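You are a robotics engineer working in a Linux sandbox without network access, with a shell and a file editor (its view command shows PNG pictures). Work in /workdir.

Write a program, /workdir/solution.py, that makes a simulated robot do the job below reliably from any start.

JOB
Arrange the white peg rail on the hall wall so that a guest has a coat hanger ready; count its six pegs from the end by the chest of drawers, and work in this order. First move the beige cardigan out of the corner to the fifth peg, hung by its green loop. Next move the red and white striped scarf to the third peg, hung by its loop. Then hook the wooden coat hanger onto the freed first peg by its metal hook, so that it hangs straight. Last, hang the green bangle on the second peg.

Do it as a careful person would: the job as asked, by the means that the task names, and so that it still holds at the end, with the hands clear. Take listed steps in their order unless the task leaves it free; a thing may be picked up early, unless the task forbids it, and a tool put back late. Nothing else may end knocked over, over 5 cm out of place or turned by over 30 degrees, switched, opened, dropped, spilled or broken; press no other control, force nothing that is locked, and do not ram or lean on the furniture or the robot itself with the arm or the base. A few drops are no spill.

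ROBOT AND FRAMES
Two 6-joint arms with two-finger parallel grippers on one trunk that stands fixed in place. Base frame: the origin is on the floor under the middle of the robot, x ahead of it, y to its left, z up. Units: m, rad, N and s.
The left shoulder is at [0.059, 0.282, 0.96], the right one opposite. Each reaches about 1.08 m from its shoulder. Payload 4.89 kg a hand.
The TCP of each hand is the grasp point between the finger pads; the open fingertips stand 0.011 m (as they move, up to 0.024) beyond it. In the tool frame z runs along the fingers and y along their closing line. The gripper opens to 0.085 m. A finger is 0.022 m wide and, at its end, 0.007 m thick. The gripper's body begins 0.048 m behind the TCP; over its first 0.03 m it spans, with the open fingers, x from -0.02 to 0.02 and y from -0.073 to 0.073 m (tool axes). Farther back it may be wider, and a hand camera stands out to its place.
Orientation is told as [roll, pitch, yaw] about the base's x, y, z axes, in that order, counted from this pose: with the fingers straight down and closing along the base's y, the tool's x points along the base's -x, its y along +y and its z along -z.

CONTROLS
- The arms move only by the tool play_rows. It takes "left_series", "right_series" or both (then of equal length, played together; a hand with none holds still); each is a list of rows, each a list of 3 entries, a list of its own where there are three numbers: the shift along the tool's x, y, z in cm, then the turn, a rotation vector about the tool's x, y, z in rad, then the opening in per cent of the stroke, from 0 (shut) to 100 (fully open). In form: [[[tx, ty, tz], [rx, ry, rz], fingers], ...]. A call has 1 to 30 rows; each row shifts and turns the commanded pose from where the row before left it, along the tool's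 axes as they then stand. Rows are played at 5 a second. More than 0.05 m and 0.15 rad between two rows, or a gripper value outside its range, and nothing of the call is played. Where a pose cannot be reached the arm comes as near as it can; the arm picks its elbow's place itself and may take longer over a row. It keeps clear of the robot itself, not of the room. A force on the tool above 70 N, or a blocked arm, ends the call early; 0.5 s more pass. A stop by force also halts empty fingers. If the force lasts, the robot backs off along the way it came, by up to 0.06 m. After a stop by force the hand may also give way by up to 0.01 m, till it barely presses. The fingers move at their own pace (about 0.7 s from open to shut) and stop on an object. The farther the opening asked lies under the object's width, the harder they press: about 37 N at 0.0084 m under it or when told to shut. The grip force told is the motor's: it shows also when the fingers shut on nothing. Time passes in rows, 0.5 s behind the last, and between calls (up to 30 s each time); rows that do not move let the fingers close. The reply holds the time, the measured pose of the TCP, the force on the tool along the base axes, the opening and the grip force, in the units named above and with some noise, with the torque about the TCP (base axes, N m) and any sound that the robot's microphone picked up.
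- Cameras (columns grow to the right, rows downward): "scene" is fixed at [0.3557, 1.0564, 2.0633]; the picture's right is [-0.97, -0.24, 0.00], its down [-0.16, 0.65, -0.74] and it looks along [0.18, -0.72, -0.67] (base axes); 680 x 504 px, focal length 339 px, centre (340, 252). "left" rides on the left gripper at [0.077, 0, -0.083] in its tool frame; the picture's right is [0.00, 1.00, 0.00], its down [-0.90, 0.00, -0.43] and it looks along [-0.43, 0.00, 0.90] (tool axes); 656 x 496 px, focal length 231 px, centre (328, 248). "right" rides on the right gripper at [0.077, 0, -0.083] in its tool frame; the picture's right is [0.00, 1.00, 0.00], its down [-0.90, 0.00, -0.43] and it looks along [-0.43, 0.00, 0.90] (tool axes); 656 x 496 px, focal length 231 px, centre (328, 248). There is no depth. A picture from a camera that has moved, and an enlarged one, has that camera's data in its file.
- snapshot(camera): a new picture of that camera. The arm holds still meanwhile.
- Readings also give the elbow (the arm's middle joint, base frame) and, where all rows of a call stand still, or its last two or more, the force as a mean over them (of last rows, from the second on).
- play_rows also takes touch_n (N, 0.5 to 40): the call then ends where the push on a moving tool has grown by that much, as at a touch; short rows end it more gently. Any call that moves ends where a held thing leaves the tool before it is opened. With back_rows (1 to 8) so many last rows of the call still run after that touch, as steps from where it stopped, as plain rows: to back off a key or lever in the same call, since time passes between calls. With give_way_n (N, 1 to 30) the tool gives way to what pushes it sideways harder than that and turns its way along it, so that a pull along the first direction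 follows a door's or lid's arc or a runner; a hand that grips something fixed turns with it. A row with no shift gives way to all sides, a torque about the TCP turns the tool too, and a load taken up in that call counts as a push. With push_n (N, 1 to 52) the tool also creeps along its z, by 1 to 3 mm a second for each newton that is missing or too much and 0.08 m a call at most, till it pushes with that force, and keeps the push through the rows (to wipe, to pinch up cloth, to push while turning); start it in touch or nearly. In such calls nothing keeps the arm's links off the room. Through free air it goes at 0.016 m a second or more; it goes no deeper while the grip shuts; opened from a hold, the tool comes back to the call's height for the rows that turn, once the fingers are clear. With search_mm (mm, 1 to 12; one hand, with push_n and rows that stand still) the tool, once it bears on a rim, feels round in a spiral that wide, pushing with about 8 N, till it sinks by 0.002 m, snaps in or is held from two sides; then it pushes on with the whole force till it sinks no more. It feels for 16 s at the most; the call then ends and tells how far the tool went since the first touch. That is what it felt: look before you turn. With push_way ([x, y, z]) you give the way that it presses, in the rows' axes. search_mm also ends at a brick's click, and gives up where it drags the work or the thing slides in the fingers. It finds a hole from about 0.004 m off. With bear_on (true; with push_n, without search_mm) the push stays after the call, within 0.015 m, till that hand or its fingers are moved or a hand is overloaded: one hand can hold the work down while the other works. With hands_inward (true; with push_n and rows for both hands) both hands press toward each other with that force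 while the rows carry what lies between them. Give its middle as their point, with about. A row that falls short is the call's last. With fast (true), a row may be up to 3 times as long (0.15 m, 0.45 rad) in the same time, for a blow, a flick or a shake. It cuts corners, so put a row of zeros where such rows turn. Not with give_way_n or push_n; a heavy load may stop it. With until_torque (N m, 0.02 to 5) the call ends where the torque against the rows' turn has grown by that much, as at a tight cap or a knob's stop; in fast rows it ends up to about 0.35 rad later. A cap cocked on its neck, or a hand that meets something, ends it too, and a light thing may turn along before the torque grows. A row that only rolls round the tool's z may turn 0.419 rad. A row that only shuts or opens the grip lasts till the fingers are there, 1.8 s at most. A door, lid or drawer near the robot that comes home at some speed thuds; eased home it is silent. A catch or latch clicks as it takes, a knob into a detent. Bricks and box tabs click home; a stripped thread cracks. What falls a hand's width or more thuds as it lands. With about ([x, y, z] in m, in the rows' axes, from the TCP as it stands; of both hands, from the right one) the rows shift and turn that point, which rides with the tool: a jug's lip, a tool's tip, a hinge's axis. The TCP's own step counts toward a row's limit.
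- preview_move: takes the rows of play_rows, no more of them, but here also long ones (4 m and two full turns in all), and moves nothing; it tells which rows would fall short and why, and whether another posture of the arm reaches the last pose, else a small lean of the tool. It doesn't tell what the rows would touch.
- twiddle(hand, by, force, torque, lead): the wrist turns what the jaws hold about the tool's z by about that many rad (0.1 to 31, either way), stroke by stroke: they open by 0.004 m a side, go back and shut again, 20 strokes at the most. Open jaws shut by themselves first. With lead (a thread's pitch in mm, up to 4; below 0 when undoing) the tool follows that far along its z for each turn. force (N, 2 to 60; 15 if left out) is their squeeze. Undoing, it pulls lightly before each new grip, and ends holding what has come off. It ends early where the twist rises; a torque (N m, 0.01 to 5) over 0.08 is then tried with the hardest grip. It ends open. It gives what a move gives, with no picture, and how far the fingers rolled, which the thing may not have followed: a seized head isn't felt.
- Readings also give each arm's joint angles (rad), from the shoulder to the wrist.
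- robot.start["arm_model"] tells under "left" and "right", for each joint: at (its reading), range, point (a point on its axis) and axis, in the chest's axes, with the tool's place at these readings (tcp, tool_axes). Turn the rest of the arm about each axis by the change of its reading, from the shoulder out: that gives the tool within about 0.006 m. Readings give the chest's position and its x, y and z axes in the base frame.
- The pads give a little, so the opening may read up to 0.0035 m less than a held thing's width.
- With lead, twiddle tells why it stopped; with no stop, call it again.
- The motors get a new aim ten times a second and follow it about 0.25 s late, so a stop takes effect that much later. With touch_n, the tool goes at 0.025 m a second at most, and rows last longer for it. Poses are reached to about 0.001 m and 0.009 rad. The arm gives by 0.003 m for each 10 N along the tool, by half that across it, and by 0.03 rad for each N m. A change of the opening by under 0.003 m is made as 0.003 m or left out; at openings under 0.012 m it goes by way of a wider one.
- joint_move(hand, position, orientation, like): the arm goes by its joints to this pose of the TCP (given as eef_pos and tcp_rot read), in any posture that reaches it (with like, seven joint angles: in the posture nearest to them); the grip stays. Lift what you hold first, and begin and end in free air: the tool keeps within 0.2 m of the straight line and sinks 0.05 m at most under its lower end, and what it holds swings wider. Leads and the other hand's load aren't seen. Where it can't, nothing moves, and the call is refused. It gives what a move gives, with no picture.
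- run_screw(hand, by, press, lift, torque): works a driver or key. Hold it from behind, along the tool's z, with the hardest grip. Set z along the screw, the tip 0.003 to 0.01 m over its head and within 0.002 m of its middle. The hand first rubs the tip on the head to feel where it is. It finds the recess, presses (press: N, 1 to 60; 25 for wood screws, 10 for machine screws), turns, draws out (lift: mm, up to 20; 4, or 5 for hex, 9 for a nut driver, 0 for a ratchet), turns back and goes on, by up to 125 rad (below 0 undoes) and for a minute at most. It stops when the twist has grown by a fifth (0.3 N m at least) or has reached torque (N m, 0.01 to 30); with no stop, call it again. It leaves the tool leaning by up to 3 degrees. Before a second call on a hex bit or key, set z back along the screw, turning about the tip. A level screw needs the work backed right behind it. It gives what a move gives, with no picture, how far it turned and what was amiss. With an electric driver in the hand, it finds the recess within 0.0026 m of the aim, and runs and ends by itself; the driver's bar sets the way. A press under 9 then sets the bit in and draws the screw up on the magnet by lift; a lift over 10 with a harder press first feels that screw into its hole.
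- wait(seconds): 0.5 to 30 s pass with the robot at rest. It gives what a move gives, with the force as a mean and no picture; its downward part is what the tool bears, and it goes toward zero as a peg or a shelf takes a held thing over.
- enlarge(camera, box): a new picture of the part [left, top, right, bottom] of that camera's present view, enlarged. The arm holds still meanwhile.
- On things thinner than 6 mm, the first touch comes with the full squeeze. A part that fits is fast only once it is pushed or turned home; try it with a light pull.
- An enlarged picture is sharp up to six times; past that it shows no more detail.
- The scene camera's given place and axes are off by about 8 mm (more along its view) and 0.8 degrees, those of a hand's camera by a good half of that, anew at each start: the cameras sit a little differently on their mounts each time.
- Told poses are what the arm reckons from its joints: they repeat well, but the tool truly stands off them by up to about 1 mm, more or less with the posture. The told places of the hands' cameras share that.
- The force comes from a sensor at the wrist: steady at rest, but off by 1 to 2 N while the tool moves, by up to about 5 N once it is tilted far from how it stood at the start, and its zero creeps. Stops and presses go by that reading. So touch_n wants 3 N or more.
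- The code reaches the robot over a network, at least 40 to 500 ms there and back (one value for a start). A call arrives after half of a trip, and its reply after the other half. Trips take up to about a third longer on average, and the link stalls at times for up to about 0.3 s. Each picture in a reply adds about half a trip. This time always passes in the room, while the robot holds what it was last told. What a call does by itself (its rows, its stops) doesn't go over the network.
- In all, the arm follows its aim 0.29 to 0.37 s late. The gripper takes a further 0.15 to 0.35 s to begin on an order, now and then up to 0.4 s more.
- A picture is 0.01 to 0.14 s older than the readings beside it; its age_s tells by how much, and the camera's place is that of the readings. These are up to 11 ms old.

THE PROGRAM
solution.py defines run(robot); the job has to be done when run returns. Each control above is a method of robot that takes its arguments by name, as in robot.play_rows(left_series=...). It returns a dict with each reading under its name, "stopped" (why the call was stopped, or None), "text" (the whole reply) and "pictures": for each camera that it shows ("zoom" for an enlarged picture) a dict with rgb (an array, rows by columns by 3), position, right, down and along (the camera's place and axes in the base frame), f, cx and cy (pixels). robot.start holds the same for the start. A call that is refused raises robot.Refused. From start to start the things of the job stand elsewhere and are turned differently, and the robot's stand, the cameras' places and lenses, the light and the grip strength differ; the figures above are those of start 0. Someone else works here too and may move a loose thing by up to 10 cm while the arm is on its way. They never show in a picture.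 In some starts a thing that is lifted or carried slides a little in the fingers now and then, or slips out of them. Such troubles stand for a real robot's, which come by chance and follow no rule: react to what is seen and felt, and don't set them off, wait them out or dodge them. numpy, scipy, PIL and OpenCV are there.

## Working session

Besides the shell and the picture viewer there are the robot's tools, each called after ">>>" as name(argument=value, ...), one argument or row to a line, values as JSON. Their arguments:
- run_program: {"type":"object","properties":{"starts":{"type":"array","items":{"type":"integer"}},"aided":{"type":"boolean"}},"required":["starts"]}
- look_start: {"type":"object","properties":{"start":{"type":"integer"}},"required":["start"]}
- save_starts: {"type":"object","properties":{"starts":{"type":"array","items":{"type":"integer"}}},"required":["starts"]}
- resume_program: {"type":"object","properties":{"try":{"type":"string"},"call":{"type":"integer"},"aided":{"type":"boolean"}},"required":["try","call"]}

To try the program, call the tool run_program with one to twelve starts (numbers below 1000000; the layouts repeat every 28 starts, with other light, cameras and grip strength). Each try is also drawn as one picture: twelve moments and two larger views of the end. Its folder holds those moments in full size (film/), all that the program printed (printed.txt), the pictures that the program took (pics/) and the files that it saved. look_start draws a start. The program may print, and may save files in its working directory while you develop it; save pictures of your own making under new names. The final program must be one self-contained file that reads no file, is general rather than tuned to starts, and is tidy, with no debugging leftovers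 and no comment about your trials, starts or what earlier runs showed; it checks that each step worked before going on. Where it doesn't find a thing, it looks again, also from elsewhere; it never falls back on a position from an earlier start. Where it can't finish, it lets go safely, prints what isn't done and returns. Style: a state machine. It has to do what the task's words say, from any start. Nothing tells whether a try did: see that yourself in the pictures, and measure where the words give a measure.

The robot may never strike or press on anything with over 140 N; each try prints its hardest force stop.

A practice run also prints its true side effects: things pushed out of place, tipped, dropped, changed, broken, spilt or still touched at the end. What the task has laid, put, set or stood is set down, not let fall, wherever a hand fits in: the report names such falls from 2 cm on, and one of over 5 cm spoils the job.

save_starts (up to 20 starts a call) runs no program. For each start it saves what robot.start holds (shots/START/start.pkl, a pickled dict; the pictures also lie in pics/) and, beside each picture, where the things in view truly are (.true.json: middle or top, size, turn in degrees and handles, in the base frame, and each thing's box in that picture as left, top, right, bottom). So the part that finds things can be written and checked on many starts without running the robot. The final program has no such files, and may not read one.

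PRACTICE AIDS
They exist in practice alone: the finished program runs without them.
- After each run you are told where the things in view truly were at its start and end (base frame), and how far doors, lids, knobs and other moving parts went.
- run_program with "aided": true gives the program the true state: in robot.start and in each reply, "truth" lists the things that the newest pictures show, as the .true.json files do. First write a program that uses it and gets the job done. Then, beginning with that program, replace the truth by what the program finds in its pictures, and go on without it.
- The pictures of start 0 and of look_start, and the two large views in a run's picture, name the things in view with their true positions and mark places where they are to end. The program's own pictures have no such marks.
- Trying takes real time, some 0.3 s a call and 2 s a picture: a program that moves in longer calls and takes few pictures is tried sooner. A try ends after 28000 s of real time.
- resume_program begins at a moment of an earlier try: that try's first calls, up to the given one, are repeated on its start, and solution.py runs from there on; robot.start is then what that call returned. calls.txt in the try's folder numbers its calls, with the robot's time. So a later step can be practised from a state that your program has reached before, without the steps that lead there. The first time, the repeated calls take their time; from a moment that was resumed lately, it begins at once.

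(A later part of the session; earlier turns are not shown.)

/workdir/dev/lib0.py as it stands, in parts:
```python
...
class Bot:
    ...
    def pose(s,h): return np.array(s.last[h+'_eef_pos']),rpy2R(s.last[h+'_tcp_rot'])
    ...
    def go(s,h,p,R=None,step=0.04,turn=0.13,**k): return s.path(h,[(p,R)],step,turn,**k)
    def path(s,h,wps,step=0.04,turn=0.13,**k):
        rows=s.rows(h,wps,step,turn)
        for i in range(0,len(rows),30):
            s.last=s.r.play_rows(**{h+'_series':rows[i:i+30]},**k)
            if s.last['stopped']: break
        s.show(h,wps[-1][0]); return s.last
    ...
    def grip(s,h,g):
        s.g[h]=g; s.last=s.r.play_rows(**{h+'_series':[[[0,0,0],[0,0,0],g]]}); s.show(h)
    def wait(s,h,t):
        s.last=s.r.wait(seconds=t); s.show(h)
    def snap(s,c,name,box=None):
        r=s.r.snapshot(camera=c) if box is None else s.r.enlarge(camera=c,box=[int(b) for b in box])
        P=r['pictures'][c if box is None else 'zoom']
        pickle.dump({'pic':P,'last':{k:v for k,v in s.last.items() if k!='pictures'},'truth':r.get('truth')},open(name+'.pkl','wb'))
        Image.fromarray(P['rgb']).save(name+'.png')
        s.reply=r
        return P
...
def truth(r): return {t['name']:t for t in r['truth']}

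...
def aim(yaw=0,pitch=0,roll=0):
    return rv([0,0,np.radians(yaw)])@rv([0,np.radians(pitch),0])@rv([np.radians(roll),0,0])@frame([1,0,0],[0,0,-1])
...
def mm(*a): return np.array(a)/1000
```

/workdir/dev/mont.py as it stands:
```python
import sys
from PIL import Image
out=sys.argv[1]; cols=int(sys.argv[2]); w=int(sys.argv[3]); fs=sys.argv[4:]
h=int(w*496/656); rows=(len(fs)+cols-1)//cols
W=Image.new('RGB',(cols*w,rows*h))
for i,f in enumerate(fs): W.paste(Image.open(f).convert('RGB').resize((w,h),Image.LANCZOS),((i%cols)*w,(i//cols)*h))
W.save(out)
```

>>> run_program(
  starts=[1],
  aided=true,
)

```text
start 1: the program ran to its end; ended at 69 s after 36 calls; force stops 0; side effects: none; picture: runs/012_start1/film.png
truly, at the start (base frame, m): cardigan middle [0.751, -0.51, 1.118], turned 86.0 degrees; fifth peg rail hook top [0.796, -0.357, 1.563], turned -90.0 degrees; scarf middle [0.783, 0.132, 1.116], turned -90.0 degrees; third peg rail hook top [0.796, -0.107, 1.563], turned -90.0 degrees; wooden hanger middle [0.489, 0.52, 0.807], turned 90.0 degrees; left peg rail hook top [0.796, 0.143, 1.563], turned -90.0 degrees; bangle middle [0.667, 0.617, 0.806], turned -21.0 degrees; second peg rail hook top [0.796, 0.018, 1.563], turned -90.0 degrees
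truly, at the end (base frame, m): cardigan middle [0.765, -0.518, 1.117], turned 112.0 degrees; fifth peg rail hook top [0.796, -0.357, 1.563], turned -90.0 degrees; scarf middle [0.787, 0.134, 1.114], turned -89.0 degrees; third peg rail hook top [0.796, -0.107, 1.563], turned -90.0 degrees; wooden hanger middle [0.489, 0.52, 0.807], turned 90.0 degrees; left peg rail hook top [0.796, 0.143, 1.563], turned -90.0 degrees; bangle middle [0.667, 0.617, 0.806], turned -21.0 degrees; second peg rail hook top [0.796, 0.018, 1.563], turned -90.0 degrees
l at [-21.9   4.1 -21.5] F [-3.2, 1.1, 1.5] M [-0.08, 0.29, -0.08] op 0.0677 27.8  
   truth scarf [ -13.   -5. -448.] -90.0 103 [0.662, 1.567] [[-51.  11. -83.]]
   truth scarf [ -13.   -5. -448.] -90.0 103 [0.662, 1.567] [[-51.  11. -83.]]
l at [-20.5   4.   -8.5] F [-2.4, 1.2, 4.3] M [-0.08, 0.22, -0.22] op 0.0612 27.3  
   truth scarf [ -14.  -11. -449.] -90.0 103 [0.661, 1.567] [[-51.   8. -84.]]
   truth scarf [ -14.  -11. -449.] -90.0 103 [0.661, 1.567] [[-51.   8. -84.]]
l at [-18.4   2.7   0.3] F [-3.9, -0.9, 2.0] M [-0.07, 0.25, -0.25] op 0.0535 27.6  
   truth scarf [ -14.  -14. -449.] -90.0 103 [0.661, 1.568] [[-51.   6. -84.]]
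   truth scarf [ -14.  -14. -449.] -90.0 103 [0.661, 1.568] [[-51.   6. -84.]]
l at [-18.2  -0.2  11.6] F [2.9, -9.6, 13.5] M [-0.13, 0.33, 0.14] op 0.0173 26.7  
   truth scarf [ -25.  -14. -449.] -89.0 100 [0.661, 1.567] [[-54.   5. -82.]]
   truth scarf [ -24.  -14. -449.] -89.0 100 [0.661, 1.567] [[-54.   6. -82.]]
r at [-22.1  -0.2 -22.5] F [-0.6, 1.1, -2.4] M [-0.03, -0.37, -0.05] op 0.0636 24.1  
   truth cardigan [ -42.  -25. -445.] 89.0 92 [0.658, 1.578] [[  9.   3. -65.]]
   truth cardigan [ -42.  -25. -445.] 89.0 92 [0.658, 1.578] [[  9.   3. -65.]]
r at [-26.1   0.3  -8.1] F [-0.3, 0.9, -2.7] M [-0.03, -0.41, -0.07] op 0.0631 21.8  
   truth cardigan [ -40.  -26. -445.] 94.0 92 [0.658, 1.578] [[  7.   7. -65.]]
   truth cardigan [ -41.  -26. -445.] 94.0 92 [0.658, 1.578] [[  7.   7. -65.]]
r at [-31.6  -0.1  10. ] F [-1.3, -0.4, 3.5] M [-0.06, -0.35, 0.03] op 0.0413 18.4  
   truth cardigan [ -26.  -16. -446.] 103.0 88 [0.658, 1.577] [[  9.  17. -62.]]
   truth cardigan [ -26.  -16. -446.] 103.0 88 [0.658, 1.577] [[  9.  17. -62.]]
r at [-15.    0.4 -38. ] F [-0.8, -0.5, 0.0] M [0.06, -0.35, -0.04] op 0.0648 23.3  
   truth cardigan [ -29.  -27. -446.] 113.0 90 [0.658, 1.577] [[  3.  21. -64.]]
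   truth cardigan [ -29.  -27. -446.] 113.0 90 [0.658, 1.577] [[  3.  21. -64.]]
```

```bash
cd /workdir; cat >> dev/lib0.py <<'E'
def variant(robot,starts):
    key={1:(0.667,0.617),6:(0.713,0.369),16:(0.773,0.594),17:(0.719,0.466),21:(0.797,0.534),22:(0.773,0.306),23:(0.792,0.556),24:(0.558,0.37)}
    c=truth(robot.start)['bangle']['centre'][:2]
    return int(np.argmin([np.hypot(*(np.array(key[s])-c)) for s in starts]))
def st(b,h,name,tag=''):
    L=b.last; t=truth(L)[name]; o=b.o
    print(tag,'t',L['time'],'p',np.round((L[h+'_eef_pos']-o)*1000),'F',L[h+'_force'],'op',L[h+'_opening'],L[h+'_gripper_force'],'|',np.round((t['centre']-o)*1000),t['yaw'],t['tilt'],round((t['foot_top_z'][1]-o[2])*1000),np.round((np.array(t.get('handles',[o])[0])-o)*1000),(L['stopped'] or '')[25:70])
E
cat > dev/e5.py <<'E'
def run(robot):
    b=Bot(robot); T=truth(robot.start); v=variant(robot,[1,6,16])
    o=b.o=np.array(T['left peg rail hook']['top'])-[0,.0005,0]
    h='left'; R=aim([0,-5,-10][v]); z=R[:,2]; g=o+mm(-26,-1,-24); n='scarf'
    b.path(h,[(g-z*0.2,R),(g-z*0.08,R)]); b.go(h,g,R,step=0.01); st(b,h,n,'at')
    b.grip(h,0); st(b,h,n,'shut')
    b.go(h,g+mm(0,0,18),R,step=0.005); st(b,h,n,'up')
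    b.wait(h,5); st(b,h,n); b.wait(h,20); st(b,h,n); b.snap(h,'a')
E
cat dev/lib0.py dev/e5.py > solution.py
```

```text
(no output)
```

>>> run_program(
  starts=[1,6,16],
  aided=true,
)

```text
start 1: the program ran to its end; ended at 38 s after 7 calls; force stops 0; side effects: scarf on hook is still touched; picture: runs/013_start1/film.png
truly, at the start (base frame, m): cardigan middle [0.751, -0.51, 1.118], turned 86.0 degrees; fifth peg rail hook top [0.796, -0.357, 1.563], turned -90.0 degrees; scarf middle [0.783, 0.132, 1.116], turned -90.0 degrees; third peg rail hook top [0.796, -0.107, 1.563], turned -90.0 degrees; wooden hanger middle [0.489, 0.52, 0.807], turned 90.0 degrees; left peg rail hook top [0.796, 0.143, 1.563], turned -90.0 degrees; bangle middle [0.667, 0.617, 0.806], turned -21.0 degrees; second peg rail hook top [0.796, 0.018, 1.563], turned -90.0 degrees
truly, at the end (base frame, m): cardigan middle [0.751, -0.51, 1.118], turned 86.0 degrees; fifth peg rail hook top [0.796, -0.357, 1.563], turned -90.0 degrees; scarf middle [0.783, 0.123, 1.134], turned -85.0 degrees; third peg rail hook top [0.796, -0.107, 1.563], turned -90.0 degrees; wooden hanger middle [0.489, 0.52, 0.807], turned 90.0 degrees; left peg rail hook top [0.796, 0.143, 1.563], turned -90.0 degrees; bangle middle [0.667, 0.617, 0.806], turned -21.0 degrees; second peg rail hook top [0.796, 0.018, 1.563], turned -90.0 degrees
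at t 6.8 p [-25.  -2. -24.] F [-3.3, 1.7, 1.6] op 0.0852 0.2 | [ -13.  -10. -447.] -90.0 103 6 [-53.   6. -82.] 
shut t 9.2 p [-25.  -2. -24.] F [-3.6, 1.9, 1.5] op 0.0564 27.7 | [ -12.  -20. -446.] -85.0 103 6 [-47.  -4. -81.] 
up t 10.9 p [-25.  -1.  -6.] F [-3.3, 1.6, -0.3] op 0.0564 27.4 | [ -12.  -19. -429.] -85.0 103 24 [-47.  -3. -64.] 
 t 16.8 p [-25.  -1.  -6.] F [-3.2, 1.4, -0.2] op 0.0564 27.6 | [ -13.  -19. -429.] -85.0 103 24 [-47.  -3. -64.] 
 t 37.6 p [-25.  -1.  -6.] F [-3.3, 1.3, -0.6] op 0.0564 27.0 | [ -13.  -19. -429.] -85.0 103 23 [-47.  -3. -64.]

start 6: the program ran to its end; ended at 38 s after 7 calls; force stops 0; side effects: scarf on hook is still touched; picture: runs/013_start6/film.png
truly, at the start (base frame, m): cardigan middle [0.751, -0.51, 1.118], turned 86.0 degrees; fifth peg rail hook top [0.796, -0.357, 1.563], turned -90.0 degrees; scarf middle [0.783, 0.132, 1.116], turned -90.0 degrees; third peg rail hook top [0.796, -0.107, 1.563], turned -90.0 degrees; wooden hanger middle [0.571, 0.572, 0.807], turned -1.0 degrees; left peg rail hook top [0.796, 0.143, 1.563], turned -90.0 degrees; bangle middle [0.713, 0.369, 0.806], turned -125.0 degrees; second peg rail hook top [0.796, 0.018, 1.563], turned -90.0 degrees
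truly, at the end (base frame, m): cardigan middle [0.751, -0.51, 1.118], turned 86.0 degrees; fifth peg rail hook top [0.796, -0.357, 1.563], turned -90.0 degrees; scarf middle [0.784, 0.122, 1.135], turned -88.0 degrees; third peg rail hook top [0.796, -0.107, 1.563], turned -90.0 degrees; wooden hanger middle [0.571, 0.572, 0.807], turned -1.0 degrees; left peg rail hook top [0.796, 0.143, 1.563], turned -90.0 degrees; bangle middle [0.713, 0.369, 0.806], turned -125.0 degrees; second peg rail hook top [0.796, 0.018, 1.563], turned -90.0 degrees
at t 6.7 p [-26.  -1. -25.] F [0.8, 0.2, 0.4] op 0.0853 0.1 | [ -13.  -10. -447.] -90.0 103 6 [-53.   6. -82.] 
shut t 9.2 p [-26.  -1. -24.] F [0.9, 0.0, -0.1] op 0.0576 43.9 | [ -13.  -19. -446.] -87.0 103 7 [-49.  -3. -81.] 
up t 10.9 p [-26.  -2.  -6.] F [1.4, 0.4, -1.5] op 0.0576 43.6 | [ -12.  -20. -428.] -87.0 103 24 [-49.  -4. -63.] 
 t 16.6 p [-26.  -2.  -6.] F [1.0, 0.3, -2.2] op 0.0576 43.3 | [ -12.  -20. -428.] -87.0 103 24 [-49.  -4. -63.] 
 t 37.4 p [-26.  -2.  -6.] F [0.9, 0.1, -2.0] op 0.0572 43.3 | [ -12.  -20. -428.] -88.0 103 24 [-49.  -4. -63.]

start 16: the program ran to its end; ended at 37 s after 7 calls; force stops 0; side effects: scarf on hook is still touched; picture: runs/013_start16/film.png
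truly, at the start (base frame, m): cardigan middle [0.751, -0.51, 1.118], turned 86.0 degrees; fifth peg rail hook top [0.796, -0.357, 1.563], turned -90.0 degrees; scarf middle [0.783, 0.132, 1.116], turned -90.0 degrees; third peg rail hook top [0.796, -0.107, 1.563], turned -90.0 degrees; wooden hanger middle [0.545, 0.641, 0.807], turned 80.0 degrees; left peg rail hook top [0.796, 0.143, 1.563], turned -90.0 degrees; bangle middle [0.773, 0.594, 0.806], turned -87.0 degrees; second peg rail hook top [0.796, 0.018, 1.563], turned -90.0 degrees
truly, at the end (base frame, m): cardigan middle [0.751, -0.51, 1.118], turned 86.0 degrees; fifth peg rail hook top [0.796, -0.357, 1.563], turned -90.0 degrees; scarf middle [0.785, 0.126, 1.135], turned -89.0 degrees; third peg rail hook top [0.796, -0.107, 1.563], turned -90.0 degrees; wooden hanger middle [0.545, 0.641, 0.807], turned 80.0 degrees; left peg rail hook top [0.796, 0.143, 1.563], turned -90.0 degrees; bangle middle [0.773, 0.594, 0.806], turned -87.0 degrees; second peg rail hook top [0.796, 0.018, 1.563], turned -90.0 degrees
at t 6.5 p [-25.  -0. -25.] F [0.5, 0.1, 1.5] op 0.0851 0.1 | [ -13.  -10. -447.] -90.0 103 6 [-53.   6. -82.] 
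shut t 8.9 p [-24.  -1. -25.] F [0.5, 0.3, 1.1] op 0.0583 40.1 | [ -14.  -19. -446.] -88.0 103 7 [-50.  -2. -81.] 
up t 10.5 p [-26.  -1.  -8.] F [1.1, -0.2, -5.3] op 0.058 38.4 | [ -15.  -18. -429.] -89.0 103 24 [-52.  -2. -64.] 
 t 16.1 p [-25.  -1.  -7.] F [2.3, 0.2, -7.4] op 0.0576 37.2 | [ -11.  -17. -429.] -89.0 104 24 [-51.  -2. -64.] 
 t 36.8 p [-26.  -1.  -7.] F [2.5, 1.3, -6.8] op 0.0576 36.6 | [ -11.  -16. -428.] -89.0 104 24 [-51.  -2. -64.]
```

```bash
cd /workdir; cat > dev/e5.py <<'E'
def run(robot):
    b=Bot(robot); T=truth(robot.start)
    o=b.o=np.array(T['left peg rail hook']['top'])-[0,.0005,0]
    h='left'; R=aim(0); n='scarf'
    b.g[h]=0; b.path(h,[(o+mm(-200,0,-29),R),(o+mm(-100,0,-29),R)]); b.snap(h,'a')
    def sig():
        t=truth(b.last)[n]; return np.r_[np.array(t['handles'][0])*1000,t['yaw'],t['tilt']]
    for y,z in [(y,-29) for y in (-52,-44,-36,-28,-20,-10,0,10,20,28,36,44)]+[(y,0) for y in (40,32,22)]+[(y,0) for y in(-22,-32,-40)]:
        b.path(h,[(o+mm(-85,*(b.pose(h)[0]-o)[1:]*1000),R),(o+mm(-85,y,z),R)]); b.wait(h,1); s0=sig()
        for x in range(-57,8,3):
            b.go(h,o+mm(x-24,y,z),R)
            if abs(sig()-s0).max()>1.5: break
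        print(y,z,'tip x',x,'d',np.round(sig()-s0),'from',np.round(s0-np.r_[o*1000,0,0]))
E
cat dev/lib0.py dev/e5.py > solution.py
```

```text
(no output)
```

>>> run_program(
  starts=[1],
  aided=true,
)

```text
start 1: the program ran to its end; ended at 460 s after 380 calls; force stops 3, the hardest at 118 N; side effects: none; picture: runs/014_start1/film.png
truly, at the start (base frame, m): cardigan middle [0.751, -0.51, 1.118], turned 86.0 degrees; fifth peg rail hook top [0.796, -0.357, 1.563], turned -90.0 degrees; scarf middle [0.783, 0.132, 1.116], turned -90.0 degrees; third peg rail hook top [0.796, -0.107, 1.563], turned -90.0 degrees; wooden hanger middle [0.489, 0.52, 0.807], turned 90.0 degrees; left peg rail hook top [0.796, 0.143, 1.563], turned -90.0 degrees; bangle middle [0.667, 0.617, 0.806], turned -21.0 degrees; second peg rail hook top [0.796, 0.018, 1.563], turned -90.0 degrees
truly, at the end (base frame, m): cardigan middle [0.751, -0.51, 1.118], turned 86.0 degrees; fifth peg rail hook top [0.796, -0.357, 1.563], turned -90.0 degrees; scarf middle [0.789, 0.134, 1.112], turned -90.0 degrees; third peg rail hook top [0.796, -0.107, 1.563], turned -90.0 degrees; wooden hanger middle [0.489, 0.52, 0.807], turned 90.0 degrees; left peg rail hook top [0.796, 0.143, 1.563], turned -90.0 degrees; bangle middle [0.667, 0.617, 0.806], turned -21.0 degrees; second peg rail hook top [0.796, 0.018, 1.563], turned -90.0 degrees
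-52 -29 tip x 6 d [0. 0. 0. 0. 0.] from [-53.   6. -82. -90. 103.]
-44 -29 tip x 0 d [ 2.  2. -1.  1.  1.] from [-53.   6. -82. -90. 103.]
-36 -29 tip x -6 d [ 2.  1. -1.  0.  0.] from [-51.   8. -83. -89. 104.]
-28 -29 tip x -18 d [ 4.  1. -1.  1.  0.] from [-49.   8. -84. -89. 104.]
-20 -29 tip x -24 d [3. 0. 0. 0. 1.] from [-46.   8. -85. -88. 104.]
-10 -29 tip x -21 d [ 4.  0. -1.  1.  0.] from [-44.   8. -85. -88. 105.]
0 -29 tip x -9 d [ 5. -1.  0.  1.  0.] from [-40.   8. -86. -87. 105.]
10 -29 tip x -12 d [ 4.  1. -1. -1.  0.] from [-36.   8. -86. -86. 105.]
20 -29 tip x -12 d [2. 0. 0. 0. 0.] from [-33.   8. -87. -88. 105.]
28 -29 tip x -6 d [ 2. -1.  0. -1.  0.] from [-32.   8. -87. -88. 105.]
36 -29 tip x 6 d [ 2.  3.  0. -1. -1.] from [-30.   6. -87. -89. 105.]
44 -29 tip x 6 d [0. 0. 0. 0. 0.] from [-28.  10. -87. -90. 104.]
40 0 tip x 6 d [0. 0. 0. 0. 0.] from [-28.  10. -87. -90. 104.]
32 0 tip x 6 d [0. 0. 0. 0. 0.] from [-28.  10. -87. -90. 104.]
l at [-30.6  24.5   1.4] F [-13.1, 9.9, 0.3] M [0.02, 0.43, -0.26] op 0.0 0.1 stopped in row 1 (left hand): the force on the tool passed its limit at 70 N (the readings are  ['stops so far: 1, the hardest at 70 N']
22 0 tip x 6 d [0. 0. 0. 0. 0.] from [-28.  10. -87. -90. 104.]
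l at [-63.3 -13.7  -5. ] F [-2.7, -42.8, -0.5] M [-0.11, 0.24, -1.11] op 0.0055 12.1 stopped in row 4 (left hand): the force on the tool passed its limit at 118 N (the readings are ['stops so far: 2, the hardest at 118 N']
l at [-30.4 -25.3   1. ] F [-8.9, -3.7, 3.6] M [-0.1, 0.4, -0.25] op 0.0 0.1 stopped in row 1 (left hand): the force on the tool passed its limit at 80 N (the readings are  ['stops so far: 3, the hardest at 118 N']
-22 0 tip x 6 d [0. 0. 0. 0. 0.] from [-28.  10. -87. -90. 104.]
-32 0 tip x 6 d [0. 0. 0. 0. 0.] from [-28.  10. -87. -90. 104.]
-40 0 tip x 6 d [0. 0. 0. 0. 0.] from [-28.  10. -87. -90. 104.]
```

```bash
cd /workdir/runs; python3 ../dev/mont.py ../pics/a.png 4 490 012_start1/scarf[012].png 013_start1/a.png 013_start16/a.png 012_start1/cardigan[013].png
```

```text
(no output)
```

View /workdir/pics/a.png

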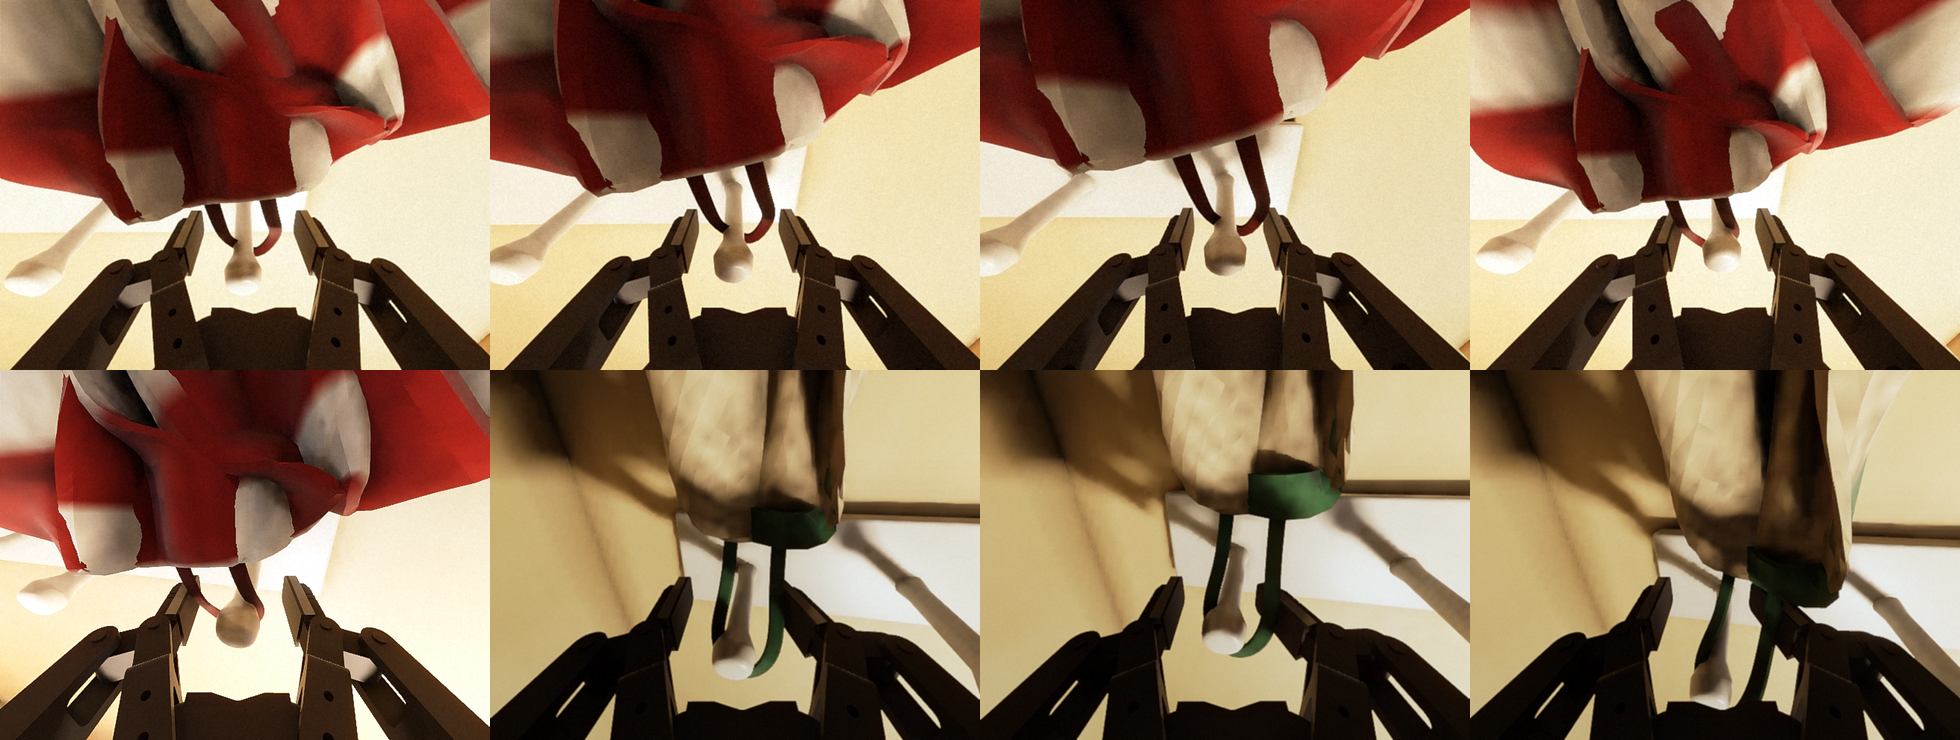

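```bash
cd /workdir && ls . dev runs | head -120 && cat dev/lib0.py
```

```text
.:
dev
pics
runs
shots
solution.py
start0
tab.py

dev:
ba.py
e1.py
e2.py
e3.py
e4.py
e5.py
geo.py
gm.pkl
gm.py
gm2.pkl
gm2.py
kin.py
lib0.py
mont.py

runs:
002_start1
004_start1
005_start1
005_start2
006_start0
006_start1
006_start14
006_start19
006_start2
006_start20
006_start25
006_start26
006_start3
006_start4
006_start5
006_start9
007_start1
008_start1
009_start1
010_start1
011_start1
012_start1
013_start1
013_start16
013_start6
014_start1
import numpy as np, cv2, pickle, time
from scipy.spatial.transform import Rotation as Rot
from PIL import Image
DOWN=np.diag([-1.,1.,-1.])
def rpy2R(a): return Rot.from_euler('xyz',a).as_matrix()@DOWN
def R2rpy(R): return Rot.from_matrix(R@DOWN.T).as_euler('xyz')
def rv(v): return Rot.from_rotvec(v).as_matrix()
def unit(v): v=np.asarray(v,float); return v/np.linalg.norm(v)
def frame(z,x):
    z=unit(z); x=np.asarray(x,float); x=unit(x-z*(x@z)); return np.column_stack([x,np.cross(z,x),z])
class Bot:
    def __init__(s,robot):
        s.r=robot; s.last=robot.start; s.g={h:100. if robot.start[h+'_gripper_force']<5 and robot.start[h+'_opening']>0.08 else (0. if robot.start[h+'_gripper_force']>5 else robot.start[h+'_opening']/0.00085) for h in('left','right')}; s.n=0
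    def pose(s,h): return np.array(s.last[h+'_eef_pos']),rpy2R(s.last[h+'_tcp_rot'])
    def rows(s,h,wps,step=0.04,turn=0.13):
        p,R=s.pose(h); rows=[]
        for p1,R1 in wps:
            p1=np.asarray(p1,float)
            if R1 is None: R1=R
            w=Rot.from_matrix(R.T@R1).as_rotvec()
            n=max(1,int(np.ceil(max(np.linalg.norm(p1-p)/step,np.linalg.norm(w)/turn))))
            d=(p1-p)/n
            for i in range(n):
                rows.append([(R.T@d*100).tolist(),(w/n).tolist(),s.g[h]]); R=R@rv(w/n)
            p=p1
        return rows
    def go(s,h,p,R=None,step=0.04,turn=0.13,**k): return s.path(h,[(p,R)],step,turn,**k)
    def path(s,h,wps,step=0.04,turn=0.13,**k):
        rows=s.rows(h,wps,step,turn)
        for i in range(0,len(rows),30):
            s.last=s.r.play_rows(**{h+'_series':rows[i:i+30]},**k)
            if s.last['stopped']: break
        s.show(h,wps[-1][0]); return s.last
    def show(s,h,t=None):
        L=s.last
        o=getattr(s,'o',np.zeros(3))
        if getattr(s,'verbose',False) or L['stopped']: print(h[0],'at',np.round((L[h+'_eef_pos']-o)*1000,1),'F',L[h+'_force'],'M',L[h+'_moment'],'op',L[h+'_opening'],L[h+'_gripper_force'],(L['stopped'] or '')[:95],[l for l in L['text'].split('\n') if not l.startswith(('left','right','chest','time','stopped'))] or '')
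    def grip(s,h,g):
        s.g[h]=g; s.last=s.r.play_rows(**{h+'_series':[[[0,0,0],[0,0,0],g]]}); s.show(h)
    def wait(s,h,t):
        s.last=s.r.wait(seconds=t); s.show(h)
    def snap(s,c,name,box=None):
        r=s.r.snapshot(camera=c) if box is None else s.r.enlarge(camera=c,box=[int(b) for b in box])
        P=r['pictures'][c if box is None else 'zoom']
        pickle.dump({'pic':P,'last':{k:v for k,v in s.last.items() if k!='pictures'},'truth':r.get('truth')},open(name+'.pkl','wb'))
        Image.fromarray(P['rgb']).save(name+'.png')
        s.reply=r
        return P
def proj(P,X):
    d=np.asarray(X)-P['position']; z=d@P['along']
    return np.stack([P['cx']+P['f']*(d@P['right'])/z,P['cy']+P['f']*(d@P['down'])/z],-1)
def zoombox(P,X,k):
    u,v=proj(P,X); H,W=P['rgb'].shape[:2]; w,h=W/k/2,H/k/2
    u=np.clip(u,w,W-w); v=np.clip(v,h,H-h)
    return [u-w,v-h,u+w,v+h]
def truth(r): return {t['name']:t for t in r['truth']}

def campose(c,R): return np.asarray(c)-R@[0.0765,0,-0.083],R
def aim(yaw=0,pitch=0,roll=0):
    return rv([0,0,np.radians(yaw)])@rv([0,np.radians(pitch),0])@rv([np.radians(roll),0,0])@frame([1,0,0],[0,0,-1])
def tr(b,name):
    t=truth(b.reply).get(name)
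    if t: print('   truth',name,np.round((t['centre']-b.o)*1000),t['yaw'],t['tilt'],t['foot_top_z'],np.round((np.array(t.get('handles',[b.o]))-b.o)*1000))
def mm(*a): return np.array(a)/1000
def variant(robot,starts):
    key={1:(0.667,0.617),6:(0.713,0.369),16:(0.773,0.594),17:(0.719,0.466),21:(0.797,0.534),22:(0.773,0.306),23:(0.792,0.556),24:(0.558,0.37)}
    c=truth(robot.start)['bangle']['centre'][:2]
    return int(np.argmin([np.hypot(*(np.array(key[s])-c)) for s in starts]))
def st(b,h,name,tag=''):
    L=b.last; t=truth(L)[name]; o=b.o
    print(tag,'t',L['time'],'p',np.round((L[h+'_eef_pos']-o)*1000),'F',L[h+'_force'],'op',L[h+'_opening'],L[h+'_gripper_force'],'|',np.round((t['centre']-o)*1000),t['yaw'],t['tilt'],round((t['foot_top_z'][1]-o[2])*1000),np.round((np.array(t.get('handles',[o])[0])-o)*1000),(L['stopped'] or '')[25:70])
```

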